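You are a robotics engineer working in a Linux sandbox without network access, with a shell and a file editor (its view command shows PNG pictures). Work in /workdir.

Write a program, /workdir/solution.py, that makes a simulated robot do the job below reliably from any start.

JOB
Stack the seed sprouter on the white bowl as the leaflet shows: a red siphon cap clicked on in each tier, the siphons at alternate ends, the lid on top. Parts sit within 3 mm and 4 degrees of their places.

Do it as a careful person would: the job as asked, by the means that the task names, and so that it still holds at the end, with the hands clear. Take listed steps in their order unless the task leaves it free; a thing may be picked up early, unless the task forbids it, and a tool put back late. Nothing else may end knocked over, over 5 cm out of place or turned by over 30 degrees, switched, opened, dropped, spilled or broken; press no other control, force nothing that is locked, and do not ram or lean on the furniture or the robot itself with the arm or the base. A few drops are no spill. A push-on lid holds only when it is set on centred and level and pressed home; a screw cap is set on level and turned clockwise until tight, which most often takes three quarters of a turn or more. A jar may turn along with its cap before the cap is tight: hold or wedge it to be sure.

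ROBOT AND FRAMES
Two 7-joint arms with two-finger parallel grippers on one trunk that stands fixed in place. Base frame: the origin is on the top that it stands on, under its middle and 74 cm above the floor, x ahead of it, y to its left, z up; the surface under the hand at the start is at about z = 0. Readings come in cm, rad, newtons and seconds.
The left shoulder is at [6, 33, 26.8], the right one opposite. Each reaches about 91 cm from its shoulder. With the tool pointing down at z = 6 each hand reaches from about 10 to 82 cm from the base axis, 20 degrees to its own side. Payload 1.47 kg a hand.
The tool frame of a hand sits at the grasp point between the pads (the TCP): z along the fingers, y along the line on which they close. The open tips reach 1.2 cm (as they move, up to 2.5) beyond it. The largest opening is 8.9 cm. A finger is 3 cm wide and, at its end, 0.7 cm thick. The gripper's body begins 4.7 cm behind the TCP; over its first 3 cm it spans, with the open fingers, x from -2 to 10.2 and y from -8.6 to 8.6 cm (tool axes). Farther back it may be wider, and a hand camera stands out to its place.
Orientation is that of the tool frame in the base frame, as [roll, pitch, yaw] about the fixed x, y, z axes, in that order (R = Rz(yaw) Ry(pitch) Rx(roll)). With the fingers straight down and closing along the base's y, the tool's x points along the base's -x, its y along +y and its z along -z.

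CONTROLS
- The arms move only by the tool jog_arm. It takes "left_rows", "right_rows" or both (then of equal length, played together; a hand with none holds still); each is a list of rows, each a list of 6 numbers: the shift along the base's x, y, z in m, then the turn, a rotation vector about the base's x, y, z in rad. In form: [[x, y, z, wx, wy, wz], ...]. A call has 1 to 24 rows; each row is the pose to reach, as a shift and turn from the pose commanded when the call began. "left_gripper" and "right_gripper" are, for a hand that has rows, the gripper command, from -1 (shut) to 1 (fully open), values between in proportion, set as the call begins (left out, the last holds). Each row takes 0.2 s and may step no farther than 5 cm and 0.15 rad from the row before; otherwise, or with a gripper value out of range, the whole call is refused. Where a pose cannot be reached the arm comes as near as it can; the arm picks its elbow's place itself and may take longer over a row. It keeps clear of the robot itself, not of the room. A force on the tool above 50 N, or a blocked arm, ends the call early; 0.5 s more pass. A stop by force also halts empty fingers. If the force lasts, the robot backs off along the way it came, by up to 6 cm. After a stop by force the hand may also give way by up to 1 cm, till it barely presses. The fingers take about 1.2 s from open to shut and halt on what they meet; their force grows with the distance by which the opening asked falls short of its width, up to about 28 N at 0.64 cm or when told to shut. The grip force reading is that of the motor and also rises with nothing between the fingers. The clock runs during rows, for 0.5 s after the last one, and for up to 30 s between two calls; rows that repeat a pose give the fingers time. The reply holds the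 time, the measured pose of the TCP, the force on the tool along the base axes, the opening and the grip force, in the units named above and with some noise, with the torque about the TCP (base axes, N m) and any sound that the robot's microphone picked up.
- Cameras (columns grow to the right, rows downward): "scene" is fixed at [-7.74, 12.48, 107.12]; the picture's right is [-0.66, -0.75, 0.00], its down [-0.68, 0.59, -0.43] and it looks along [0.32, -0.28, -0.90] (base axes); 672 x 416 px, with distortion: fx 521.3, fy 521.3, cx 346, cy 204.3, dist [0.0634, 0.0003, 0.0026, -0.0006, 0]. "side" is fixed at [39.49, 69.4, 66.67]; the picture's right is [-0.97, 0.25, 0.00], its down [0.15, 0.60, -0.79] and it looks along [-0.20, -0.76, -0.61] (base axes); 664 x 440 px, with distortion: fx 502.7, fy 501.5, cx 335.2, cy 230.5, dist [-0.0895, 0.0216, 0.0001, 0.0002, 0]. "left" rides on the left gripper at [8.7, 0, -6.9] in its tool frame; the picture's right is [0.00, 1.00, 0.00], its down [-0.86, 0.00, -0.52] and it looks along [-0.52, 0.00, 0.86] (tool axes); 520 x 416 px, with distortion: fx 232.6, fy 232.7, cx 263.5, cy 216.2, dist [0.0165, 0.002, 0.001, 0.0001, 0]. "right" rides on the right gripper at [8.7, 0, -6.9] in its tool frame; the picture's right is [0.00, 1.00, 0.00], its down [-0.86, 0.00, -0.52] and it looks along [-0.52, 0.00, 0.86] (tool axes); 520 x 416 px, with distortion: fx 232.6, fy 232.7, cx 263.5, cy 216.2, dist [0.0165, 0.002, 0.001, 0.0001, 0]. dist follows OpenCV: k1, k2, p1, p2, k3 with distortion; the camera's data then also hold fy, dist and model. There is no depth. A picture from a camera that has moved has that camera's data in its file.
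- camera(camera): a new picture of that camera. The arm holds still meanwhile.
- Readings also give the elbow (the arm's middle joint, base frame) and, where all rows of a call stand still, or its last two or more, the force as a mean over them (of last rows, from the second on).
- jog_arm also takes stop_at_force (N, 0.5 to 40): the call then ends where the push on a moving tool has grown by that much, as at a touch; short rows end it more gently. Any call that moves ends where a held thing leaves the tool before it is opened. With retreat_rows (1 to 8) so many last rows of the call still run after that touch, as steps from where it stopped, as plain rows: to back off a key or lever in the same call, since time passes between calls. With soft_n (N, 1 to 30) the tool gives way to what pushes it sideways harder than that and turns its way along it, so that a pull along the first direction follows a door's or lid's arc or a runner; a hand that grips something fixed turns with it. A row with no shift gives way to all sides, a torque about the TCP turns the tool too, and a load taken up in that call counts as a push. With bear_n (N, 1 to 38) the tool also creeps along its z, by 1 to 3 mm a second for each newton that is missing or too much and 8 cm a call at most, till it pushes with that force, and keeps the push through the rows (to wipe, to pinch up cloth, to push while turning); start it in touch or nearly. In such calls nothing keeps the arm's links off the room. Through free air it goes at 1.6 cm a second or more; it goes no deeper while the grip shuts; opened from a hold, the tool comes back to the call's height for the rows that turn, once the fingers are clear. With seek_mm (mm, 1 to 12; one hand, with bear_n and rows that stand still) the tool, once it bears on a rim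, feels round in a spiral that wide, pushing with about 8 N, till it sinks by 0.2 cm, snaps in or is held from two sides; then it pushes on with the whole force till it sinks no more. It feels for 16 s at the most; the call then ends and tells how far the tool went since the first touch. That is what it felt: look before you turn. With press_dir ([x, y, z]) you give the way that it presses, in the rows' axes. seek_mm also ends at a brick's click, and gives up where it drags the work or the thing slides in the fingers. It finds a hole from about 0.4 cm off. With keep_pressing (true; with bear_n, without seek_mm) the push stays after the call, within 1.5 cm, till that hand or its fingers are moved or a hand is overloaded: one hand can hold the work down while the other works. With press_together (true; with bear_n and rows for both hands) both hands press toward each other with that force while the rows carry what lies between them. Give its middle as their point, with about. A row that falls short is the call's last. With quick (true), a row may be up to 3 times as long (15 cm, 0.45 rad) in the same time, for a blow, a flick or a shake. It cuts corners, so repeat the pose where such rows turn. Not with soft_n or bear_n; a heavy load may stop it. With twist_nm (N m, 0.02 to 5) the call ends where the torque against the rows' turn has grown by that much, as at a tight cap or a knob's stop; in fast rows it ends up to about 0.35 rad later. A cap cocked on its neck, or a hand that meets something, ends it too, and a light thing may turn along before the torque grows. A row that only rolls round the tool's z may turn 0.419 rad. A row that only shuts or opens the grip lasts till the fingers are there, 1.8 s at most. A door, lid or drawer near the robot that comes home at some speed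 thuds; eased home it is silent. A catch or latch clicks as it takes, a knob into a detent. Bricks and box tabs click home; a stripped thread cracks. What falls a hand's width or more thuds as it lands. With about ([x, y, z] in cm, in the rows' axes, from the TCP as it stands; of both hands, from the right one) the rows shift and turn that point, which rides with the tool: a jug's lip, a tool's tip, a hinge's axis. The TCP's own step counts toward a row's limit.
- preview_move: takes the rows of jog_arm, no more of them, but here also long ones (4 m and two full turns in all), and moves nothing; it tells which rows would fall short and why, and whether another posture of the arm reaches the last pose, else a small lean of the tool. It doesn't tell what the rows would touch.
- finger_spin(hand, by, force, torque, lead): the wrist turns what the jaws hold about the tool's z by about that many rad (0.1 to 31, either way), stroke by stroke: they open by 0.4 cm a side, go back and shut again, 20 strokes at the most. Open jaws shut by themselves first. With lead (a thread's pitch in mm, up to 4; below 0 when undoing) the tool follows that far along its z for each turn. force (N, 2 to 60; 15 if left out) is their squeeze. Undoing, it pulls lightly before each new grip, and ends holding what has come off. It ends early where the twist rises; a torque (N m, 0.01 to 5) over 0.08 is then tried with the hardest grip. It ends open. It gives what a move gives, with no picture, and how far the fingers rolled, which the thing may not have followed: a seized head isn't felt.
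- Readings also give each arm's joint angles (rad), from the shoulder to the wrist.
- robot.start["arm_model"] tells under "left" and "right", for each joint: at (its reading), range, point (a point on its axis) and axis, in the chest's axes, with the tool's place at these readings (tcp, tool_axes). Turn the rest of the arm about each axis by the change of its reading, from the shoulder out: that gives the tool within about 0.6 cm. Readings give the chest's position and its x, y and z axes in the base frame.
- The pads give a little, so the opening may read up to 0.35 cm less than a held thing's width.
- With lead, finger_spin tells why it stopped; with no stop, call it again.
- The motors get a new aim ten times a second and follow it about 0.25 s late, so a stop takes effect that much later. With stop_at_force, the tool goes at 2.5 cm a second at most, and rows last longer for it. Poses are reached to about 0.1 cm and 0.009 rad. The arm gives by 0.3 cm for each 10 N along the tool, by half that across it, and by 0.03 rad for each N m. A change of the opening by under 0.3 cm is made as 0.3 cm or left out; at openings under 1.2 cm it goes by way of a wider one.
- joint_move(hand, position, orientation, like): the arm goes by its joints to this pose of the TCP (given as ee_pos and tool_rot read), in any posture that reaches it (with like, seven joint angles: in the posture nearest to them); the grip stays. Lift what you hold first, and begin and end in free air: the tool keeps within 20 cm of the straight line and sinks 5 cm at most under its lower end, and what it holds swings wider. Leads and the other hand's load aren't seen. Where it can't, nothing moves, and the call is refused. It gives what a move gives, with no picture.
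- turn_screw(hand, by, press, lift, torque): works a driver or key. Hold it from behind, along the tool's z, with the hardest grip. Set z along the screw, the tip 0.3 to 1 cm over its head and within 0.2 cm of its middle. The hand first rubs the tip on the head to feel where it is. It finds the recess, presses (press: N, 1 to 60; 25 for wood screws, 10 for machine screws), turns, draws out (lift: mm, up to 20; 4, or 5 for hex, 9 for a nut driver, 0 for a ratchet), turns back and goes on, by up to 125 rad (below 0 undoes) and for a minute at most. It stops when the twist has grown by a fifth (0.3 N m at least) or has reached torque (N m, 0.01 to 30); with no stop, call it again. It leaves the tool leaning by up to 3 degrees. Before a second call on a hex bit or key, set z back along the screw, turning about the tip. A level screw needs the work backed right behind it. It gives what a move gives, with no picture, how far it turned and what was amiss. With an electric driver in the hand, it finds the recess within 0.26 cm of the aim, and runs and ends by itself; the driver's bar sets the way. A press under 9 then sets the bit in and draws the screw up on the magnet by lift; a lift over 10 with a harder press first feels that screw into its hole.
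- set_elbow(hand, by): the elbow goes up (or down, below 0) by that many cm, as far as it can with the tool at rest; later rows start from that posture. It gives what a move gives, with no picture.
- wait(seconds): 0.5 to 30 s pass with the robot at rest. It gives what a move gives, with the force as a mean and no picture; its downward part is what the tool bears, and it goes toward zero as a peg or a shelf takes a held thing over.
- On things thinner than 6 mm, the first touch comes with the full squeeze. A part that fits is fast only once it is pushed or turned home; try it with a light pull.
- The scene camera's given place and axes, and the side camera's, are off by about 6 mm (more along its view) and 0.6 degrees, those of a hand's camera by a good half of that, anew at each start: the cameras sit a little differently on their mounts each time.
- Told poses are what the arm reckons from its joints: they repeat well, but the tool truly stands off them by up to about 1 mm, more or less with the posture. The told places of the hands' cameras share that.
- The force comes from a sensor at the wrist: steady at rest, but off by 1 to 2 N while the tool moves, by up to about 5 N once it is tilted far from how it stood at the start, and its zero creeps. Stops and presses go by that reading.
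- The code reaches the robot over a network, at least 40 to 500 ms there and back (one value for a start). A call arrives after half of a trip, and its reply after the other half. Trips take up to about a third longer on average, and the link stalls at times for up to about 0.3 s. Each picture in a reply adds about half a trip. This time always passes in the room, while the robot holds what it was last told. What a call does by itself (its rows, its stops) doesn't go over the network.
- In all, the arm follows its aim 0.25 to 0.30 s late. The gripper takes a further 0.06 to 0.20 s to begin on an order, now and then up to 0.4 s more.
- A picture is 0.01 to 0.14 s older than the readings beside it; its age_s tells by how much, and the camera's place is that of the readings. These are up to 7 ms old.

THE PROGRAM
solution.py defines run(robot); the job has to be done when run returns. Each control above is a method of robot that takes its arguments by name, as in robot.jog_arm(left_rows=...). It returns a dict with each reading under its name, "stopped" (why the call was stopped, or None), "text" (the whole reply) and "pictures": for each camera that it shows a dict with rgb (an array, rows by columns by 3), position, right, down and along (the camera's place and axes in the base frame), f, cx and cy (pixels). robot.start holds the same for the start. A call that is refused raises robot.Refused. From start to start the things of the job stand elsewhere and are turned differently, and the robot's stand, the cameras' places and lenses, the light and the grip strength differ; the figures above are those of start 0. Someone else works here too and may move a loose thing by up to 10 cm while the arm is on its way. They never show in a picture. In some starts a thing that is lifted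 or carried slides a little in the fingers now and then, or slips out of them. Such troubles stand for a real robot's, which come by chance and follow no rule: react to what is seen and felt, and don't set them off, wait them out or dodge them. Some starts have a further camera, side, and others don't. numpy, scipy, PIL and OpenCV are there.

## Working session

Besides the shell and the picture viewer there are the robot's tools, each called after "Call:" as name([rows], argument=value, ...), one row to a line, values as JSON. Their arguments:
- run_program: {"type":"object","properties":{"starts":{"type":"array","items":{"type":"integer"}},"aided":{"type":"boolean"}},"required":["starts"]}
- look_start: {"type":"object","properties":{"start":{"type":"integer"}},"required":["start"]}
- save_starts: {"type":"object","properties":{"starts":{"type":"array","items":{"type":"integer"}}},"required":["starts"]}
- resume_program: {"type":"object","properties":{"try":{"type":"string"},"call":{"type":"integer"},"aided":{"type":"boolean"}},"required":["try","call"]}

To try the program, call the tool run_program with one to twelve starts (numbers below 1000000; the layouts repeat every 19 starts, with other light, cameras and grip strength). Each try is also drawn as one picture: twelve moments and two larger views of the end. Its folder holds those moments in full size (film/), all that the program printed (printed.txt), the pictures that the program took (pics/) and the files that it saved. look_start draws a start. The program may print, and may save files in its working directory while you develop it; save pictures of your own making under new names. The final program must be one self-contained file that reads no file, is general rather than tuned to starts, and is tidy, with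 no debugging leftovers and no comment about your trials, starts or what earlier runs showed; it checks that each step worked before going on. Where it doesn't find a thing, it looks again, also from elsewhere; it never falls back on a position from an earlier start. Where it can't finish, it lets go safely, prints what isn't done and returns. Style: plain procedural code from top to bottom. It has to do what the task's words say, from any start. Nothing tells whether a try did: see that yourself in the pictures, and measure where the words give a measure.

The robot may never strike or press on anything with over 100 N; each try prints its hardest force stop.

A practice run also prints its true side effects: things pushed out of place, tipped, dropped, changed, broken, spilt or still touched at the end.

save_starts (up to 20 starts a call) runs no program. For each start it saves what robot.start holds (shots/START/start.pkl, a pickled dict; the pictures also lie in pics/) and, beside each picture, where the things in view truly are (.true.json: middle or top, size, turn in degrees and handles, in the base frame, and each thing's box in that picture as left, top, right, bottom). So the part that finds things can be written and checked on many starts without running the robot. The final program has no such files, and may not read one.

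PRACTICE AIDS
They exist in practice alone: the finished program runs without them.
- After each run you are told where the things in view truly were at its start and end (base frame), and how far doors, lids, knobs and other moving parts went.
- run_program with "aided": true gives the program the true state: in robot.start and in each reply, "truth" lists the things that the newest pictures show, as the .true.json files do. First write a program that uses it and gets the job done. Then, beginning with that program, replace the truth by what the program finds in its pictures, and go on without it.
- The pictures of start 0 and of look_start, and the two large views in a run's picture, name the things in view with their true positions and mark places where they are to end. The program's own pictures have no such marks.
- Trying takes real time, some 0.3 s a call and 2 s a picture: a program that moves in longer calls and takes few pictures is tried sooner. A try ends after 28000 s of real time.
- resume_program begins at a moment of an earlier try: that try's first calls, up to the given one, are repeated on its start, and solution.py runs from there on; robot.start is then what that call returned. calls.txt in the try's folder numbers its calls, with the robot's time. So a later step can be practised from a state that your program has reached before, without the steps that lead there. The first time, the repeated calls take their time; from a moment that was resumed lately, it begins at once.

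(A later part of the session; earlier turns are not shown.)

```bash
cd /workdir; cat src/d_look.py
```

```text
# ---------------------------------------------------------------- looking about

def busy_penalty(hand):
    """It is worth a little to go on with the arm that is at work."""
    return 0.6 * (np.abs(joints(hand) - PARKED).max() < 0.2)


def aim(target, eyes, hands=HANDS, most=22.0):
    """A plan to put a hand camera at one of these (cost, place), with the target well in its picture."""
    options = []
    for cost, place in eyes:
        sight = unit(target - place)
        for lean in (CAMERA_SLANT, 12.0, -8.0):
            for yaw in range(0, 360, 30):
                R = tool_axes(yaw, lean)
                off = np.degrees(np.arccos(min(1.0, sight @ R @ CAMERA_ALONG)))
                if off < most and sight @ R @ CAMERA_DOWN < 0.15:
                    options.append({"cost": cost + off / 50, "route": [(place - R @ CAMERA_PLACE, R)]})
    return cheapest(choose(hand, [{**option, "cost": option["cost"] + busy_penalty(hand)} for option in options],
                           WIDE, floor=SAFE_HEIGHT + 0.4) for hand in hands)


def look(plan):
    if not (plan and travel(plan)):
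        return None
    set_gap(plan["hand"], WIDE)
    return take_picture(plan["hand"])


def look_down(target, height, hands=HANDS):
    eyes = [(np.hypot(x, y) / 3 + up / 5, target + [x, y, height + up])
            for x, y in ((0, 0), (3, 0), (0, 3), (0, -3), (7, 0)) for up in (0, 4)]
    return look(aim(target, eyes, hands))


def nearer_hand(item):
    return "left" if item["p"][1] > 0 else "right"


def box_round(item, reach):
    x, y, _ = item["p"]
    return x - reach, x + reach, y - reach, y + reach


def same_way(item, like):
    """These things look the same after half a turn: take the way round that is nearer to the known one."""
    return item if item["R"][:, 0] @ like["R"][:, 0] > 0 else {**item, "R": item["R"] @ turn("z", 180)}


def well_seen(item, share=0.6):
    return item is not None and item["found"] > share and item["spread"] < 0.25


def stack_top():
    return stack_parts()[-1]


def off_plumb(item):
    return (item["p"] - state["plumb"]["p"]) * [1, 1, 0]


def off_heading(item):
    """By how many degrees a tier or the lid is out of line with the bowl."""
    return wrap(2 * (yaw_of(item["R"]) - yaw_of(state["plumb"]["R"]))) / 2


def note_stack(top):
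    """The bowl is reckoned from the top rim; its own pose is kept as the plumb till the whole stack has moved."""
    yaw = yaw_of(top["R"]) + 180 * max(state["level"] - 1, 0)
    state["bowl"] = thing("bowl", top["p"] - UP * TIER_RISE * state["level"], turn("z", yaw))
    if state["level"] == 0 or np.linalg.norm(off_plumb(top)) > 0.5 or abs(off_heading(top)) > 0.8 + state["level"]:
        state["plumb"] = state["bowl"]


def find_stack(view):
    """Measure the stack's top rim anew; someone may have shifted it."""
    top = stack_top()
    doubt = (1, 1, 0.1, 0.003, 0.003, 0.1)
    seen = fit([view], top, doubt, rim_only=True)
    if not well_seen(seen, 0.75):
        view = hide(view, [state["leaflet"]])
        rough = find_trays([view], top["kind"], top["p"][2], box_round(top, 12), 1)[0]
        again = fit([view], same_way(rough, top), doubt, rim_only=True)
        seen = again if again["found"] > seen["found"] else seen
    log("   stack", seen["p"], yaw_of(seen["R"]), "shift", seen["p"] - top["p"], "found", seen["found"], seen["spread"], "tilt", tilt_of(seen["R"]), off_truth(seen))
    if not well_seen(seen, 0.55) or abs(seen["p"][2] - top["p"][2]) > 0.5:
        return False
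    note_stack(seen)
    return True


def extra_views():
    """Pictures from over the corners and the middle of the table."""
    views = []
    for x, y in ((22, 40), (45, 45), (33, 0), (14, -14), (24, state["side"] + 14), (48, state["side"] + 16)):
        views.append(look_down(np.array([x, y, 0.0]), 34))
    return [view for view in views if view]


def survey(thorough=False):
    """Find roughly all that is not stacked yet; tells whether all of it was found."""
    views = extra_views() if thorough else []
    for hand in sorted(HANDS, key=busy_penalty) * 2:
        go_to(hand, LOOKOUT)
    for hand in HANDS:
        set_gap(hand, WIDE)
        views.append(take_picture(hand))
    if state["leaflet"] is None:
        state["leaflet"] = find_leaflet(views)
        state["side"], state["end"] = find_table_ends(views)
        if state["leaflet"] is not None:
            state["front"] = state["leaflet"]["p"][0] + LEAFLET_DEPTH
    views = [hide(view, [state["leaflet"]]) for view in views]
    table = (6, state["front"] - 5, state["side"] + 3, state["end"] - 3)
    lid = find_trays(views, "lid", BOARD + DEPTH["lid"], table, 1)[0]
    state["lid"] = lid if lid["score"] > 0.55 else None
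    if state["level"] == 0 and state["astray"] is None:
        bowl = find_trays([hide(view, [state["lid"]]) for view in views], "bowl", BOWL_HEIGHT, table, 1)[0]
        if bowl["score"] > 0.5 and (state["bowl"] is None or np.linalg.norm(bowl["p"] - state["bowl"]["p"]) > 3):
            state["bowl"] = same_way(bowl, state["bowl"] or bowl)
    others = [hide(view, stack_parts() + [state["lid"]]) for view in views]
    tiers = find_trays(others, "tier", BOARD + DEPTH["tier"], table, 5)
    taken = [item["p"] for item in stack_parts() + [state["lid"]] if item is not None] + list(SHOULDER.values())
    state["tiers"] = [tier for tier in tiers if tier["score"] > 0.42
                      and all(np.linalg.norm((tier["p"] - p)[:2]) > 6 for p in taken)][:3 - state["level"]]
    state["caps"] = []
    for view in sorted(views, key=lambda view: eye(view)[1]):
        for spot in red_spots(hide(view, stack_parts()), 1.5):
            x, y, _ = spot["p"]
            known = [cap for cap in state["caps"] if cap["source"] is not view]
            if -12 < x < state["front"] + 3 and state["side"] - 3 < y < state["end"] + 1:
                if all(np.linalg.norm(cap["p"] - spot["p"]) > 3 for cap in known):
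                    state["caps"].append({**thing("cap", spot["p"], np.eye(3)), "source": view})
    log("survey", *[(t["kind"], t["p"], round(t["score"], 2)) for t in [lid] + tiers], "caps", [c["p"] for c in state["caps"]], "bowl", state["bowl"] and state["bowl"]["p"], state["side"], state["end"])
    return all_found()


def all_found():
    loose = len(state["tiers"]) + len(state["caps"]) + (state["lid"] is not None) + (state["astray"] is not None)
    return state["bowl"] is not None and loose + state["level"] + state["clicked"] + state["capped"] >= 7


def bowl_views(hand):
    """Where to look at the bowl from: near and far, off the picture's middle, and from both long sides."""
    bowl = state["bowl"]
    outward = heading_of(bowl["p"] - SHOULDER[hand])
    views = []
    for yaw, aside, height in ((130, 0, 17), (0, 11, 24), (0, -11, 24), (-130, 0, 19)):
        options = []
        for swing in (0, 20, -20, 40, -40):
            for lean in (CAMERA_SLANT, 18.0):
                R = tool_axes(outward + yaw + swing, lean)
                place = bowl["p"] + UP * height + aside * R[:, 1]
                options.append({"cost": abs(swing) / 40 + (lean < 20), "route": [(place - R @ CAMERA_PLACE, R)]})
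        views.append(options)
    for side in (90, -90):
        options = []
        for swing in (0, 15, -15, 30, -30):
            for slant in (44, 36):
                R = tool_axes(yaw_of(bowl["R"]) + side + swing, CAMERA_SLANT - slant)
                route = [(bowl["p"] - R @ (22 * CAMERA_ALONG + CAMERA_PLACE), R)]
                options.append({"cost": abs(swing) / 30 + (slant < 40), "route": route})
        views.insert(1 if (yaw_of(bowl["R"]) + side - outward) % 360 < 180 else -1, options)
    return views


def calibrate(hand):
    """Learn how the hand's camera really sits, from the bowl; also see on which side the bowl's blue dot is."""
    sightings, plans = [], bowl_views(hand)
    for options in plans:
        view = look(choose(hand, options, WIDE, floor=SAFE_HEIGHT + 0.4))
        if view is None:
            continue
        view = hide(view, [state["leaflet"], state["lid"]])
        rough = same_way(find_trays([view], "bowl", BOWL_HEIGHT, box_round(state["bowl"], 12), 1)[0], state["bowl"])
        seen = fit([view], rough, (2, 2, 1, 0.02, 0.02, 0.2), rim_only=True)
        log("   bowl", seen["p"], yaw_of(seen["R"]), rough["score"], seen["found"], seen["spread"])
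        if rough["score"] > 0.4 and np.linalg.norm((rough["p"] - state["bowl"]["p"])[:2]) > 3:
            state["bowl"] = rough
            return False
        if well_seen(seen):
            sightings.append((view, seen["edges"][0]))
    if len(sightings) < 4:
        return False
    bowl, agree = fit_mount(hand, state["bowl"], sightings)
    if not agree:
        state["mount"][hand] = np.zeros(6)
        return False
    state["dot"] += sum(dot_votes(view, bowl) for view, _ in sightings)
    note_stack(bowl)
    return True


def measure_tray(view, item):
    """A loose tier or the lid in a near picture, wherever it now stands."""
    kind = item["kind"]
    masked = hide(view, [o for o in obstacles([item]) if o["kind"] in ("leaflet", "bowl")])
    seen = fit([view], item, STANDING[kind])
    if not well_seen(seen, 0.8):
        for rough in find_trays([masked], kind, item["p"][2], box_round(item, 12), 2):
            taken = any(np.linalg.norm((rough["p"] - o["p"])[:2]) < 4 for o in obstacles([item]) if o["kind"] == kind)
            for doubt in (STANDING[kind], (3, 3, 3, 0.3, 0.3, 0.3)) if rough["score"] > 0.35 and not taken else ():
                again = fit([view], same_way(rough, item), doubt, (20, 12, 6, 3, 2, 2))
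                seen = again if again["found"] > seen["found"] + 0.05 else seen
    log("  ", kind, seen["p"], yaw_of(seen["R"]), "tilt", tilt_of(seen["R"]), "shift", seen["p"] - item["p"], "found", seen["found"], seen["spread"], off_truth(seen))
    if not well_seen(seen):
        return None
    shift = np.linalg.norm((seen["p"] - item["p"])[:2])
    item.update(p=seen["p"], R=seen["R"])
    return shift


def inspect_tray(item):
    """Look at a loose tier or the lid from straight above; of a tier, also see at which end its spigot is."""
    votes = 0.0
    for height in (18, 21, 16, 24):
        view = look_down(item["p"], height, [nearer_hand(item)]) or look_down(item["p"], height)
        shift = measure_tray(view, item) if view else None
        if shift is None or shift > 2.5:
            continue
        votes += spigot_votes(view, item) if item["kind"] == "tier" else 9.0
        if abs(votes) > 1.5:
            item["R"] = item["R"] @ turn("z", 0 if votes > 0 else 180)
            return True
    return False


def nearest_spot(view, cap, reach=12.0):
    """The red spot that is this cap, and none of the others."""
    others = [c for c in state["caps"] if c is not cap]
    spots = red_spots(hide(view, [state["leaflet"]]), cap["p"][2])
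    if state["clicked"] == state["level"] or cap["p"][2] < BOWL_HEIGHT:
        spots = [s for s in spots if all(sample(hide(view, stack_parts())["free"], s["pixel"][None]) > 0)]
    spots = [s for s in spots if np.linalg.norm(s["p"] - cap["p"]) < min(
        [reach] + [max(d, 12 * (d > 2.5)) for d in (np.linalg.norm((s["p"] - c["p"])[:2]) for c in others)])]
    return min(spots, key=lambda spot: np.linalg.norm(spot["p"] - cap["p"]), default=None)


def cap_eyes(cap, views, ends):
    """Places to see a cap from: in free sight, well apart from the earlier ones and, if asked, facing an end."""
    eyes = []
    blocking = obstacles([cap])
    for slant in (0, 20, 35, 48):
        for heading in range(0, 360, 30) if slant else (0,):
            way = turn("z", heading) @ turn("y", slant) @ UP
            line = cap["p"] + np.linspace(1.5, 16, 20)[:, None] * way
            nearest = min([np.degrees(np.arccos(min(1, way @ unit(eye(view) - cap["p"])))) for view in views] + [40])
            room = min([distance_to(item, line).min() for item in blocking] + [1.6])
            facing = abs(way @ cap["R"][:, 2]) if ends else 1.0
            if room > 0.4 and nearest > 18 and facing > 0.45:
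                cost = (40 - nearest) / 12 + 2.5 * (1.6 - room) + 8 * max(0.72 - facing, 0)
                cost += 0 if views else slant / 30
                eyes += [(cost, cap["p"] + 19 * way), (cost + 0.5, cap["p"] + 23 * way)]
    return eyes


def inspect_cap(cap, hands=HANDS):
    """Look at a cap from several sides till its place and axis are known; also try to see which end is open."""
    views, spots, missed, known = [], [], [], False
    for looks in range(7):
        plan = aim(cap["p"], cap_eyes(cap, views + missed, known), [views[0]["name"]] if views else hands)
        if known and (plan is None or plan["cost"] > 6 or len(views) > 3):
            break
        if plan is None and views:
            hands, views, spots = [other(views[0]["name"])], [], []
            continue
        view = look(plan)
        if view is None:
            continue
        spot = nearest_spot(view, cap)
        if spot is None:
            missed.append(view)
            if len(missed) > 1:
                return False
            continue
        if np.linalg.norm(spot["p"] - cap["p"]) > 2.5:
            views, spots, known = [], [], False
            cap["p"] = spot["p"]
            continue
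        views, spots = views + [view], spots + [spot]
        if len(views) == 1:
            cap["p"] = spot["p"]
            continue
        seen = fit_cap(views[-3:], spots[-3:])
        log("   cap", seen["p"], seen["R"][:, 2], "found", seen["found"], seen["spread"], off_truth(seen))
        known = well_seen(seen, 0.7 if looks < 3 else 0.55) and seen["p"][2] > 0.3
        if not known:
            views, spots = views[-1:], spots[-1:]
            continue
        votes = sum(hole_votes(view, seen) for view in views)
        cap.update(p=seen["p"], R=seen["R"] @ turn("x", 0 if votes >= 0 else 180), sure=abs(votes) >= 0.8)
        if cap["sure"]:
            break
    return known
```

```bash
cd /workdir; cat src/c_vision.py
```

```text
# ---------------------------------------------------------------- pictures

def placed(item, points):
    return points @ item["R"].T + item["p"]


def moved(item, change, frame=None):
    """The thing shifted and turned in its own frame, or in another one."""
    origin, axes = frame or (item["p"], item["R"])
    rotation = Rotation.from_rotvec(axes @ change[3:]).as_matrix()
    return {**item, "p": origin + axes @ change[:3] + rotation @ (item["p"] - origin), "R": rotation @ item["R"]}


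def held(hand):
    """What a hand holds, in the base frame."""
    p, R = pose(hand)
    load = state["load"][hand]
    return thing(load["kind"], p + R @ load["p"], R @ load["R"])


def in_tool(p, R, item):
    return thing(item["kind"], (item["p"] - p) @ R, R.T @ item["R"])


def corners(kind):
    """Points whose hull is the thing; for all but a cap, the first ring of them is the rim."""
    if kind == "cap":
        angles = np.linspace(0, 2 * np.pi, 32, endpoint=False)
        rings = ((CAP_RADIUS, -CAP_HALF), (CAP_RADIUS, CAP_HALF - 0.12), (CAP_RADIUS - 0.12, CAP_HALF))
        return np.vstack([np.c_[r * np.cos(angles), r * np.sin(angles), np.full(32, z)] for r, z in rings])
    if kind == "leaflet":
        side = ((-1, 0), (LEAFLET_DEPTH, 0), (LEAFLET_SLOPE + 2, LEAFLET_HEIGHT), (LEAFLET_SLOPE - 0.5, LEAFLET_HEIGHT))
        return np.array([(x, s * (LEAFLET_HALF + 1), z) for x, z in side for s in (-1, 1)])
    rings = ((0, 0), (0, FOOT - DEPTH[kind]), (WALL, -DEPTH[kind]))
    return np.vstack([np.c_[outline(inset), np.full(len(outline()), z)] for inset, z in rings])


def in_camera(view, points):
    camera = moved(view["told"], state["mount"][view["name"]])
    return (points - camera["p"]) @ camera["R"]


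def eye(view):
    return moved(view["told"], state["mount"][view["name"]])["p"]


def project(view, points):
    v = in_camera(view, points)
    x, y = np.clip(np.moveaxis(v[..., :2] / np.maximum(v[..., 2:], 0.05), -1, 0), -30, 30)
    k1, k2, p1, p2, k3 = view["dist"]
    r2 = np.minimum(x * x + y * y, 2.5)
    gain = 1 + r2 * (k1 + r2 * (k2 + r2 * k3))
    bent = [x * gain + 2 * p1 * x * y + p2 * (r2 + 2 * x * x), y * gain + p1 * (r2 + 2 * y * y) + 2 * p2 * x * y]
    return np.stack(bent, -1) * view["focal"] + view["centre"]


def ray(view, pixel):
    K = np.array([[view["focal"][0], 0, view["centre"][0]], [0, view["focal"][1], view["centre"][1]], [0, 0, 1]])
    flat = cv2.undistortPoints(np.array([[pixel]], float), K, view["dist"])[0, 0]
    return unit(moved(view["told"], state["mount"][view["name"]])["R"] @ np.r_[flat, 1])


def sample(image, pixels):
    return map_coordinates(image, [pixels[..., 1], pixels[..., 0]], order=1, output=np.float32)


def cover(view, mask, points):
    """Blank out what lies behind the hull of these points."""
    ahead = points[in_camera(view, points)[:, 2] > 0.5]
    if len(ahead) >= 3:
        cv2.fillConvexPoly(mask, cv2.convexHull(project(view, ahead).round().astype(np.int32)), 0)


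def past_hand(view, hand):
    """1 where the camera's own hand is not in the way."""
    mask = np.zeros(view["shape"], np.float32)
    mask[3:-3, 3:-3] = 1
    p, R = pose(hand)
    inner, tip = opening(hand) / 2, tip_reach(opening(hand))
    finger = ((-0.05, tip + 0.12), (0.8, tip + 0.12), (1.55, tip - 2), (1.7, tip - 4), (-0.05, -4.7))
    link = ((1.9, tip - 4.0), (4.6 - inner / 4, -4.7), (0, -4.7))
    for part in (finger, link):
        for side in (-1, 1):
            cover(view, mask, np.array([(x, side * (inner + y), z) for x in (-1.6, 1.6) for y, z in part]) @ R.T + p)
    cover(view, mask, np.array([(x, y, z) for x in (-3.0, 3.2) for y in (-6, 6) for z in (-4.55, -7)]) @ R.T + p)
    return mask


def past_robot(view, hand):
    """1 where no part of the robot is in the way."""
    mask = view["near"].copy()
    star = unit(np.array([v for v in np.ndindex(3, 3, 3) if v != (1, 1, 1)]) - 1.0)
    balls = list(zip(POST_BALLS[:, :3], POST_BALLS[:, 3]))
    for arm in HANDS:
        centres, radii, _, links = robot_balls(arm, joints(arm), opening(arm))
        balls += [(c, r + 0.5) for c, r, link in zip(centres[0], radii, links) if arm != hand or link <= 2]
    for centre, radius in balls:
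        cover(view, mask, np.maximum(centre + radius * star, [-np.inf, -np.inf, 0.0]))
    return mask


def take_picture(name):
    """A picture with maps of how green, white and red it is when set against the table's wood."""
    call("wait", seconds=0.5)
    return read_picture(name, call("camera", camera=name)["pictures"][name])


def read_picture(name, shot):
    p, R = pose(name)
    told = thing("camera", p + R @ CAMERA_PLACE, R @ np.c_[[0, 1, 0], CAMERA_DOWN, CAMERA_ALONG])
    view = {"name": name, "told": told, "shape": shot["rgb"].shape[:2],
            "focal": np.array([shot["f"], shot.get("fy", shot["f"])]), "centre": np.array([shot["cx"], shot["cy"]]),
            "dist": np.array(shot.get("dist", np.zeros(5)), float)}
    view["near"] = past_hand(view, name)
    view["free"] = past_robot(view, name)
    rgb = cv2.GaussianBlur(np.asarray(shot["rgb"], np.float32), (0, 0), 0.7)
    if name not in state["wood"]:
        pixels = project(view, ground_grid(10, 60, -45, 50, 1.0, 0.0))
        colours = np.stack([sample(rgb[..., k], pixels) for k in range(3)], -1)[sample(view["free"], pixels) > 0.5]
        colours = (colours + 1) / (colours[:, :1] + 1)
        warm = colours[(colours[:, 1] < 0.97) & (colours[:, 1] > 0.55)]
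        state["wood"][name] = np.median(warm[warm[:, 2] <= np.percentile(warm[:, 2], 75)], axis=0)
    r, g, b = np.moveaxis(rgb / state["wood"][name], -1, 0)
    plain = 0.68 * r + 0.32 * b
    view["bright"] = r
    view["blue"] = np.log((b + 6) / (r + 6))
    view["amount"] = {"green": g - plain, "white": b - r, "red": (r - g) / np.sqrt(r + g + 20)}
    green = np.clip((np.log((g + 6) / (plain + 6)) - 0.08) / 0.2, 0, 1)
    view["share"] = {"green": green, "white": np.clip((view["blue"] - 0.06) / 0.2, 0, 1) * (1 - green),
                     "red": np.clip((np.log((r + 6) / (g + 6)) - 0.1) / 0.4, 0, 1)}
    return view


def hide(view, items):
    """The same picture with these things blanked out."""
    mask = view["free"].copy()
    for item in items:
        if item is not None:
            cover(view, mask, placed(item, corners(item["kind"]) * 1.04))
    return {**view, "free": mask}


def ground_grid(x0, x1, y0, y1, cell, z):
    y, x = np.meshgrid(np.arange(y0, y1, cell), np.arange(x0, x1, cell))
    return np.stack([x, y, np.full(x.shape, z)], -1)


def from_above(views, colour, grid):
    """How much of a colour the points of a grid show (0.5 where no picture has them), and which are seen."""
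    total, weight = np.zeros((2,) + grid.shape[:-1], np.float32)
    for view in views:
        pixels = project(view, grid)
        steep = np.abs(unit(grid - eye(view))[..., 2]) ** 12 * (sample(view["free"], pixels) > 0.99)
        total += steep * sample(view["share"][colour], pixels)
        weight += steep
    return np.where(weight > 0, total / (weight + 1e-20), 0.5).astype(np.float32), weight > 0


# ---------------------------------------------------------------- fitting outlines

def hull_points(view, item, local):
    """Points of a thing evenly along the outline that these corners make in a picture, and the outline's normals."""
    v = in_camera(view, placed(item, local))
    flat = v[:, :2] / np.maximum(v[:, 2:], 0.5)
    a = cv2.convexHull(flat.astype(np.float32), returnPoints=False)[:, 0]
    b = np.roll(a, -1)
    length = np.linalg.norm(flat[b] - flat[a], axis=1)
    ends = np.cumsum(length)
    along = np.linspace(0, ends[-1], 48 if item["kind"] == "cap" else 180, endpoint=False)
    k = np.searchsorted(ends, along, side="right")
    share = ((ends[k] - along) / length[k] / v[a[k], 2])[:, None]
    share /= share + ((along - ends[k] + length[k]) / length[k] / v[b[k], 2])[:, None]
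    return local[b[k]] + share * (local[a[k]] - local[b[k]]), unit(flat[b[k]] - flat[a[k]])[:, ::-1] * [1, -1]


def contour(view, item, rim_only):
    """Where a thing's colour ends in a picture; a tier's glossy wall shows no green at a grazing angle."""
    local = corners(item["kind"])
    if item["kind"] == "cap":
        points, normals = hull_points(view, item, local)
        use = (points[:, 2] < 0.1 - CAP_HALF) | (not rim_only)
        return points[use], normals[use]
    rim, low = hull_points(view, item, local[:len(outline())]), hull_points(view, item, local)
    points, normals = np.vstack([rim[0], low[0]]), np.vstack([rim[1], low[1]])
    outward = unit(np.sign(points) * np.maximum(np.abs(points) - [HALF_LENGTH - CORNER, HALF_WIDTH - CORNER, 9], 0))
    facing = (unit((eye(view) - item["p"]) @ item["R"] - points) * outward).sum(1)
    grazing, plain = (0.17, 0.32) if item["kind"] == "tier" else (0.0, -0.1)
    use = np.where(np.arange(len(points)) < len(rim[0]), facing < grazing,
                   (facing > plain) & (points[:, 2] < -1e-6) & (not rim_only))
    return points[use], normals[use]


def edge_points(view, item, reach, rim_only):
    """Where a thing's outline runs in a picture: its own points, their pixels and normals, and how many were sought."""
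    points, normals = contour(view, item, rim_only)
    pixels = project(view, placed(item, points))
    use = (sample(view["free"], pixels + 3 * normals) > 0.99) & (sample(view["free"], pixels - 3 * normals) > 0.99)
    points, pixels, normals = points[use], pixels[use], normals[use]
    steps = np.arange(-reach - 4, reach + 4.1, 0.25)
    across = pixels[:, None] + steps[:, None] * normals[:, None]
    colour = COLOUR[item["kind"]]
    share = sample(view["share"][colour], across)
    profile = share if reach > 2 else sample(view["amount"][colour], across)
    fall = -gaussian_filter1d(profile, 3, axis=1, order=1)
    fall *= (sample(view["free"], across) > 0.99) * (1 - 0.4 * (steps / reach) ** 2 * (reach > 2))
    best = fall[:, 16:-16].argmax(1) + 16
    rows = np.arange(len(best))
    before, peak, after = fall[rows, best - 1], fall[rows, best], fall[rows, best + 1]
    offset = steps[best] + 0.125 * np.clip((after - before) / np.maximum(2 * peak - before - after, 1e-6), -1, 1)
    good = (share[rows, best - 8] - share[rows, best + 12] > 0.25) & (peak >= np.maximum(before, after))
    return points[good], (pixels + offset[:, None] * normals)[good], normals[good], len(points)


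def edge_errors(view, item, edges):
    points, pixels, normals, _ = edges
    return ((project(view, placed(item, points)) - pixels) * normals).sum(1)


def softened(errors, scale):
    """Errors far over the scale count less and less."""
    return np.sign(errors) * scale * np.sqrt(np.log1p((errors / scale) ** 2))


def fit(views, item, doubt, reaches=(12, 6, 3, 2, 2), rim_only=False, frame=None):
    """Lay a thing's outline on the pictures' edges; doubt tells how far each of its six freedoms may be off.

    The result also holds the share of the outline that was found, and how well that fixes its place.
    """
    doubt = np.array(doubt, float)
    blur = BLUR * (2.4 if item["kind"] == "cap" else 1)
    change = np.zeros(7)        # the seventh is how far blur and shade shift all edges outward

    def errors(x):
        now = moved(item, x[:6] * doubt, frame)
        return np.concatenate([edge_errors(view, now, e) + blur * x[6] for view, e in zip(views, edges)])

    for reach in reaches:
        edges = [edge_points(view, moved(item, change[:6] * doubt, frame), reach, rim_only) for view in views]
        solution = least_squares(lambda x: np.r_[softened(errors(x), max(0.6, reach / 3)), x], change, max_nfev=25)
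        change = solution.x
    left = np.abs(errors(change))
    J = solution.jac[:-7, :6][left < 1]
    spread = np.sqrt(np.diag(np.linalg.inv(J.T @ J + np.eye(6)))) * doubt
    sought = max(sum(e[3] for e in edges), 8 if item["kind"] == "cap" else 20)
    return {**moved(item, change[:6] * doubt, frame), "found": (left < 1).sum() / sought, "edges": edges,
            "error": np.minimum(np.r_[left, np.abs(change)], 2).mean(), "spread": np.linalg.norm(spread[:3])}


def best_change(view, item, changes, frame, rim_only):
    """Of these changes, the one that best lays a thing's outline on the edge of its colour."""
    points, normals = contour(view, item, rim_only)
    pixels = project(view, np.array([placed(moved(item, change, frame), points) for change in changes]))
    share, score = view["share"][COLOUR[item["kind"]]], 0.0
    for width in (2, 4) if item["kind"] == "cap" else (3, 8):
        inner, outer = pixels - width * normals, pixels + width * normals
        seen = sample(view["free"], inner) * sample(view["free"], outer)
        score += (sample(share, inner) - sample(share, outer)) * seen
    return changes[score.sum(1).argmax()]


def fit_mount(hand, bowl, sightings):
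    """Correct a hand camera's told place from the bowl's rim in several pictures.

    Gives the bowl as it then stands, and whether all the pictures agree.
    """
    bowl = thing("bowl", [*bowl["p"][:2], BOWL_HEIGHT], turn("z", yaw_of(bowl["R"])))

    def errors(x):
        state["mount"][hand] = x[:6] * MOUNT_DOUBT
        now = moved(bowl, x[7:13] * STANDING["bowl"])
        return [edge_errors(view, {**now, "p": now["p"] + ARM_DOUBT * off}, edges) + BLUR * x[6]
                for (view, edges), off in zip(sightings, x[13:].reshape(-1, 3))]

    x = np.zeros(13 + 3 * len(sightings))
    for scale in (8.0, 0.8):
        x = least_squares(lambda x: np.r_[softened(np.concatenate(errors(x)), scale), x], x, max_nfev=30).x
    left = np.array([np.median(np.abs(e)) for e in errors(x)])
    log("   mount", hand, state["mount"][hand][:3], np.degrees(state["mount"][hand][3:]), "bias", BLUR * x[6], left, moved(bowl, x[7:13] * STANDING["bowl"])["p"], "arm", np.abs(x[13:]).max() * ARM_DOUBT)
    return moved(bowl, x[7:13] * STANDING["bowl"]), left.max() < 0.7 and np.abs(x[13:]).max() < 6


# ---------------------------------------------------------------- finding things

def find_trays(views, kind, height, box, count):
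    """The best places for a bowl, tier or lid within a box (x0, x1, y0, y1), each with its score."""
    cell, level = 0.4, height - (1.5 if kind == "tier" else 0)
    grid = ground_grid(box[0] - 10, box[1] + 10, box[2] - 10, box[3] + 10, cell, level)
    image = from_above(views, COLOUR[kind], grid)[0]
    stamp = ground_grid(-10.4, 10.5, -10.4, 10.5, cell, 0.0)
    if kind == "tier":
        glare = from_above(views, "white", grid)[0]
        bonus = np.minimum(cv2.blur(image, (25, 25)) - 0.5, 0)
        image = np.maximum(image, np.minimum(image + glare, 0.7))
    else:
        green, seen = from_above(views, "green", grid + UP * (1.0 if kind == "lid" else -2.0))
        knob = np.minimum(cv2.dilate(cv2.blur(green * seen, (3, 3)), np.ones((7, 7))), 0.8)
        bonus = 0.6 * (knob - 0.8 if kind == "lid" else -knob)
    yaws = np.arange(0, 180, 6)
    scores = []
    for yaw in yaws:
        d = across_outline(stamp @ turn("z", yaw))
        inner, outer = (d < -0.2) & (d > -2.5), (d > 0.2) & (d < 1.6)
        kernel = (inner / inner.sum() - 0.8 * outer / outer.sum()).astype(np.float32)
        scores.append(cv2.filter2D(image, -1, kernel) + bonus)
    scores = np.array(scores)[:, 25:-25, 25:-25]
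    grid = grid[25:-25, 25:-25]
    found = []
    for _ in range(count):
        k, i, j = np.unravel_index(scores.argmax(), scores.shape)
        found.append({**thing(kind, [*grid[i, j, :2], height], turn("z", yaws[k])), "score": scores[k, i, j]})
        scores[:, across_outline((grid - found[-1]["p"]) @ found[-1]["R"]) < 3.5] = -1
    return found


def find_leaflet(views):
    """The leaflet is a long white sheet whose lower edge stands on the table, facing the robot."""
    grid = ground_grid(25, 80, -60, 70, 0.5, 0.0)
    image = from_above(views, "white", grid)[0]
    stamp = ground_grid(-10, 10.1, -26, 26.1, 0.5, 0.0)
    best = (-np.inf, None)
    for yaw in np.arange(-16, 17, 1.0):
        x, y, _ = np.moveaxis(stamp @ turn("z", yaw), -1, 0)
        inner = (x > 0) & (x < 2) & (np.abs(y) < LEAFLET_HALF)
        outer = (np.abs(x) < 2) & (np.abs(y) < LEAFLET_HALF + 3) & ~inner
        score = cv2.filter2D(image, -1, (inner / inner.sum() - outer / outer.sum()).astype(np.float32))
        if score.max() > best[0]:
            best = (score.max(), thing("leaflet", grid.reshape(-1, 3)[score.argmax()], turn("z", yaw)))
    log("leaflet", best[0], best[1]["p"], yaw_of(best[1]["R"]))
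    return best[1] if best[0] > 0.4 else None


def find_table_ends(views):
    """How far the wood runs to the right, where a wall stands, and to the left."""
    grid = ground_grid(12, 42, -90, 90, 1.0, 0.0)
    white, seen = from_above(views, "white", grid)
    wood = ((white < 0.25) & seen).mean(0) > 0.35
    return grid[0, wood, 1].min() + 1.5, grid[0, wood, 1].max()


def red_spots(view, height):
    """Cap-sized red spots: each with its place at this height, its pixel and its outline."""
    count, labels, stats, centres = cv2.connectedComponentsWithStats(
        ((view["share"]["red"] > 0.7) & (view["free"] > 0)).astype(np.uint8))
    spots = []
    for k in np.flatnonzero(stats[1:count, 4] >= 5) + 1:
        direction = ray(view, centres[k])
        p = eye(view) + direction * (height - eye(view)[2]) / min(direction[2], -0.1)
        area = stats[k, 4] * (in_camera(view, p)[2] / view["focal"][0]) ** 2
        if 0.5 < area < 16 and view["share"]["red"][labels == k].max() > 0.99:
            hull = cv2.convexHull(np.argwhere(labels == k)[:, ::-1].astype(np.float32))[:, 0]
            spots.append({"p": p, "pixel": hull.min(0) / 2 + hull.max(0) / 2, "hull": hull, "area": area})
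    return spots


def fit_cap(views, spots):
    """A cap from its spot in each of two or more pictures, with either end taken for the shut one."""
    across = [np.eye(3) - np.outer(d, d) for d in (ray(view, spot["pixel"]) for view, spot in zip(views, spots))]
    p = np.linalg.solve(sum(across), sum(M @ eye(view) for M, view in zip(across, views)))
    angles = np.linspace(0, 2 * np.pi, 16, endpoint=False)
    ways = np.array([np.cos(angles), np.sin(angles)])

    def misfit(cap):
        gaps = [(project(view, placed(cap, corners("cap"))) @ ways).max(0) - (spot["hull"] @ ways).max(0)
                for view, spot in zip(views, spots)]
        return sum(np.var(gap[:8] + gap[8:]) for gap in gaps)

    caps = []
    for tilts, lean_doubt in (((0,), 0.01), ((90,), 0.01), ((30, 60), 0.3)):
        guesses = [thing("cap", p, turn("z", yaw) @ turn("y", tilt)) for tilt in tilts for yaw in range(0, 360, 12)]
        guess = min(guesses, key=misfit)
        level = (p, turn("z", np.degrees(np.arctan2(-guess["R"][0, 1], guess["R"][1, 1]))))
        cap = fit(views, guess, (1, 1, 1, 0.01, lean_doubt, 0.5), (4, 3, 2, 2), frame=level)
        leaning = 15 < tilt_of(cap["R"]) % 90 < 75
        if leaning or lean_doubt < 0.1:
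            caps.append((cap["found"] - cap["error"] / 3 - 0.06 * leaning, cap))
    log("   cap fits", [(round(tilt_of(c["R"])), round(c["found"], 2), round(c["error"], 2)) for _, c in caps])
    cap = max(caps, key=lambda pair: pair[0])[1]
    tilt, heading = tilt_of(cap["R"]), heading_of(cap["R"][:, 2])
    return {**cap, "R": turn("z", heading) @ turn("y", tilt if 15 < tilt % 90 < 75 else 90 * round(tilt / 90))}


def hole_votes(view, cap):
    """Above 0 where the picture shows that the cap's z points to its shut end, below 0 for the reverse.

    The open end has a hole that is darker than the wall on either side of it.
    """
    sight = unit(eye(view) - cap["p"]) @ cap["R"]
    end, across = np.sign(sight[2]), unit(np.cross(UP, sight) + [1e-3, 0, 0])
    a, b = np.meshgrid([-0.66, 0.66, -0.25, -0.12, 0, 0.12, 0.25], np.linspace(-0.3, 0.3, 7))
    patch = UP * end * CAP_HALF + a[..., None] * across + b[..., None] * np.cross(UP, across)
    pixels = project(view, placed(cap, patch))
    if sample(view["free"], pixels).min() < 0.99 or sample(view["share"]["red"], pixels[:, :2]).mean(0).min() < 0.3:
        return 0.0
    bright = sample(view["bright"], pixels)
    ratio = np.percentile(bright[:, 2:], 20) / bright[:, :2].mean(0).min()
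    log("   end", end, "facing", abs(sight[2]), "ratio", ratio) if abs(sight[2]) > 0.33 else None
    return end * np.clip((ratio - 0.87) / 0.12, -1, 1) * np.clip((abs(sight[2]) - 0.33) / 0.22, 0, 1)


def spigot_votes(view, tier):
    """Above 0 where the spigot is at the tier's +x end: it is round, and the ribs stop short of it."""
    marks = []
    for end in (1, -1):
        patch = ground_grid(4.0, 6.3, -3.2, 3.21, 0.08, -3.5) * [end, 1, 1]
        pixels = project(view, placed(tier, patch))
        if sample(view["free"], pixels).mean() < 0.95:
            return 0.0
        image = np.log(sample(view["bright"], pixels) + 10)
        side, strips = np.abs(patch[0, :, 1]), image.mean(0)
        ribs = np.abs(strips - gaussian_filter1d(strips, 3))[(side > 1.4) & (side < 3)].mean()
        marks.append(np.log((np.abs(image[4:] - image[:-4])[:, side < 1.0].mean() + 1e-3) / (ribs + 1e-3)))
    log("   spigot", marks[0] - marks[1])
    return marks[0] - marks[1]


def dot_votes(view, bowl):
    """Above 0 where the picture shows that the bowl's blue dot is on its -y wall, below 0 for the reverse."""
    angles = np.linspace(0, 2 * np.pi, 12, endpoint=False)
    for side in (-1, 1):
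        middle = np.array([0.0, side * HALF_WIDTH, -BOWL_HEIGHT / 2])
        disc = middle + 0.55 * np.c_[np.cos(angles), np.zeros(12), np.sin(angles)]
        pixels = project(view, placed(bowl, np.array([disc, disc + [2.3, 0, 0], disc - [2.3, 0, 0]])))
        facing = unit(eye(view) - placed(bowl, middle)) @ bowl["R"][:, 1] * side
        if facing > 0.25 and sample(view["free"], pixels).min() > 0.99:
            blue = sample(view["blue"], pixels).mean(1)
            log("   dot side", side, "facing", facing, blue[0] - blue[1:].mean())
            return -side * np.clip((blue[0] - blue[1:].mean() - 0.12) / 0.1, -1, 1)
    return 0.0
```

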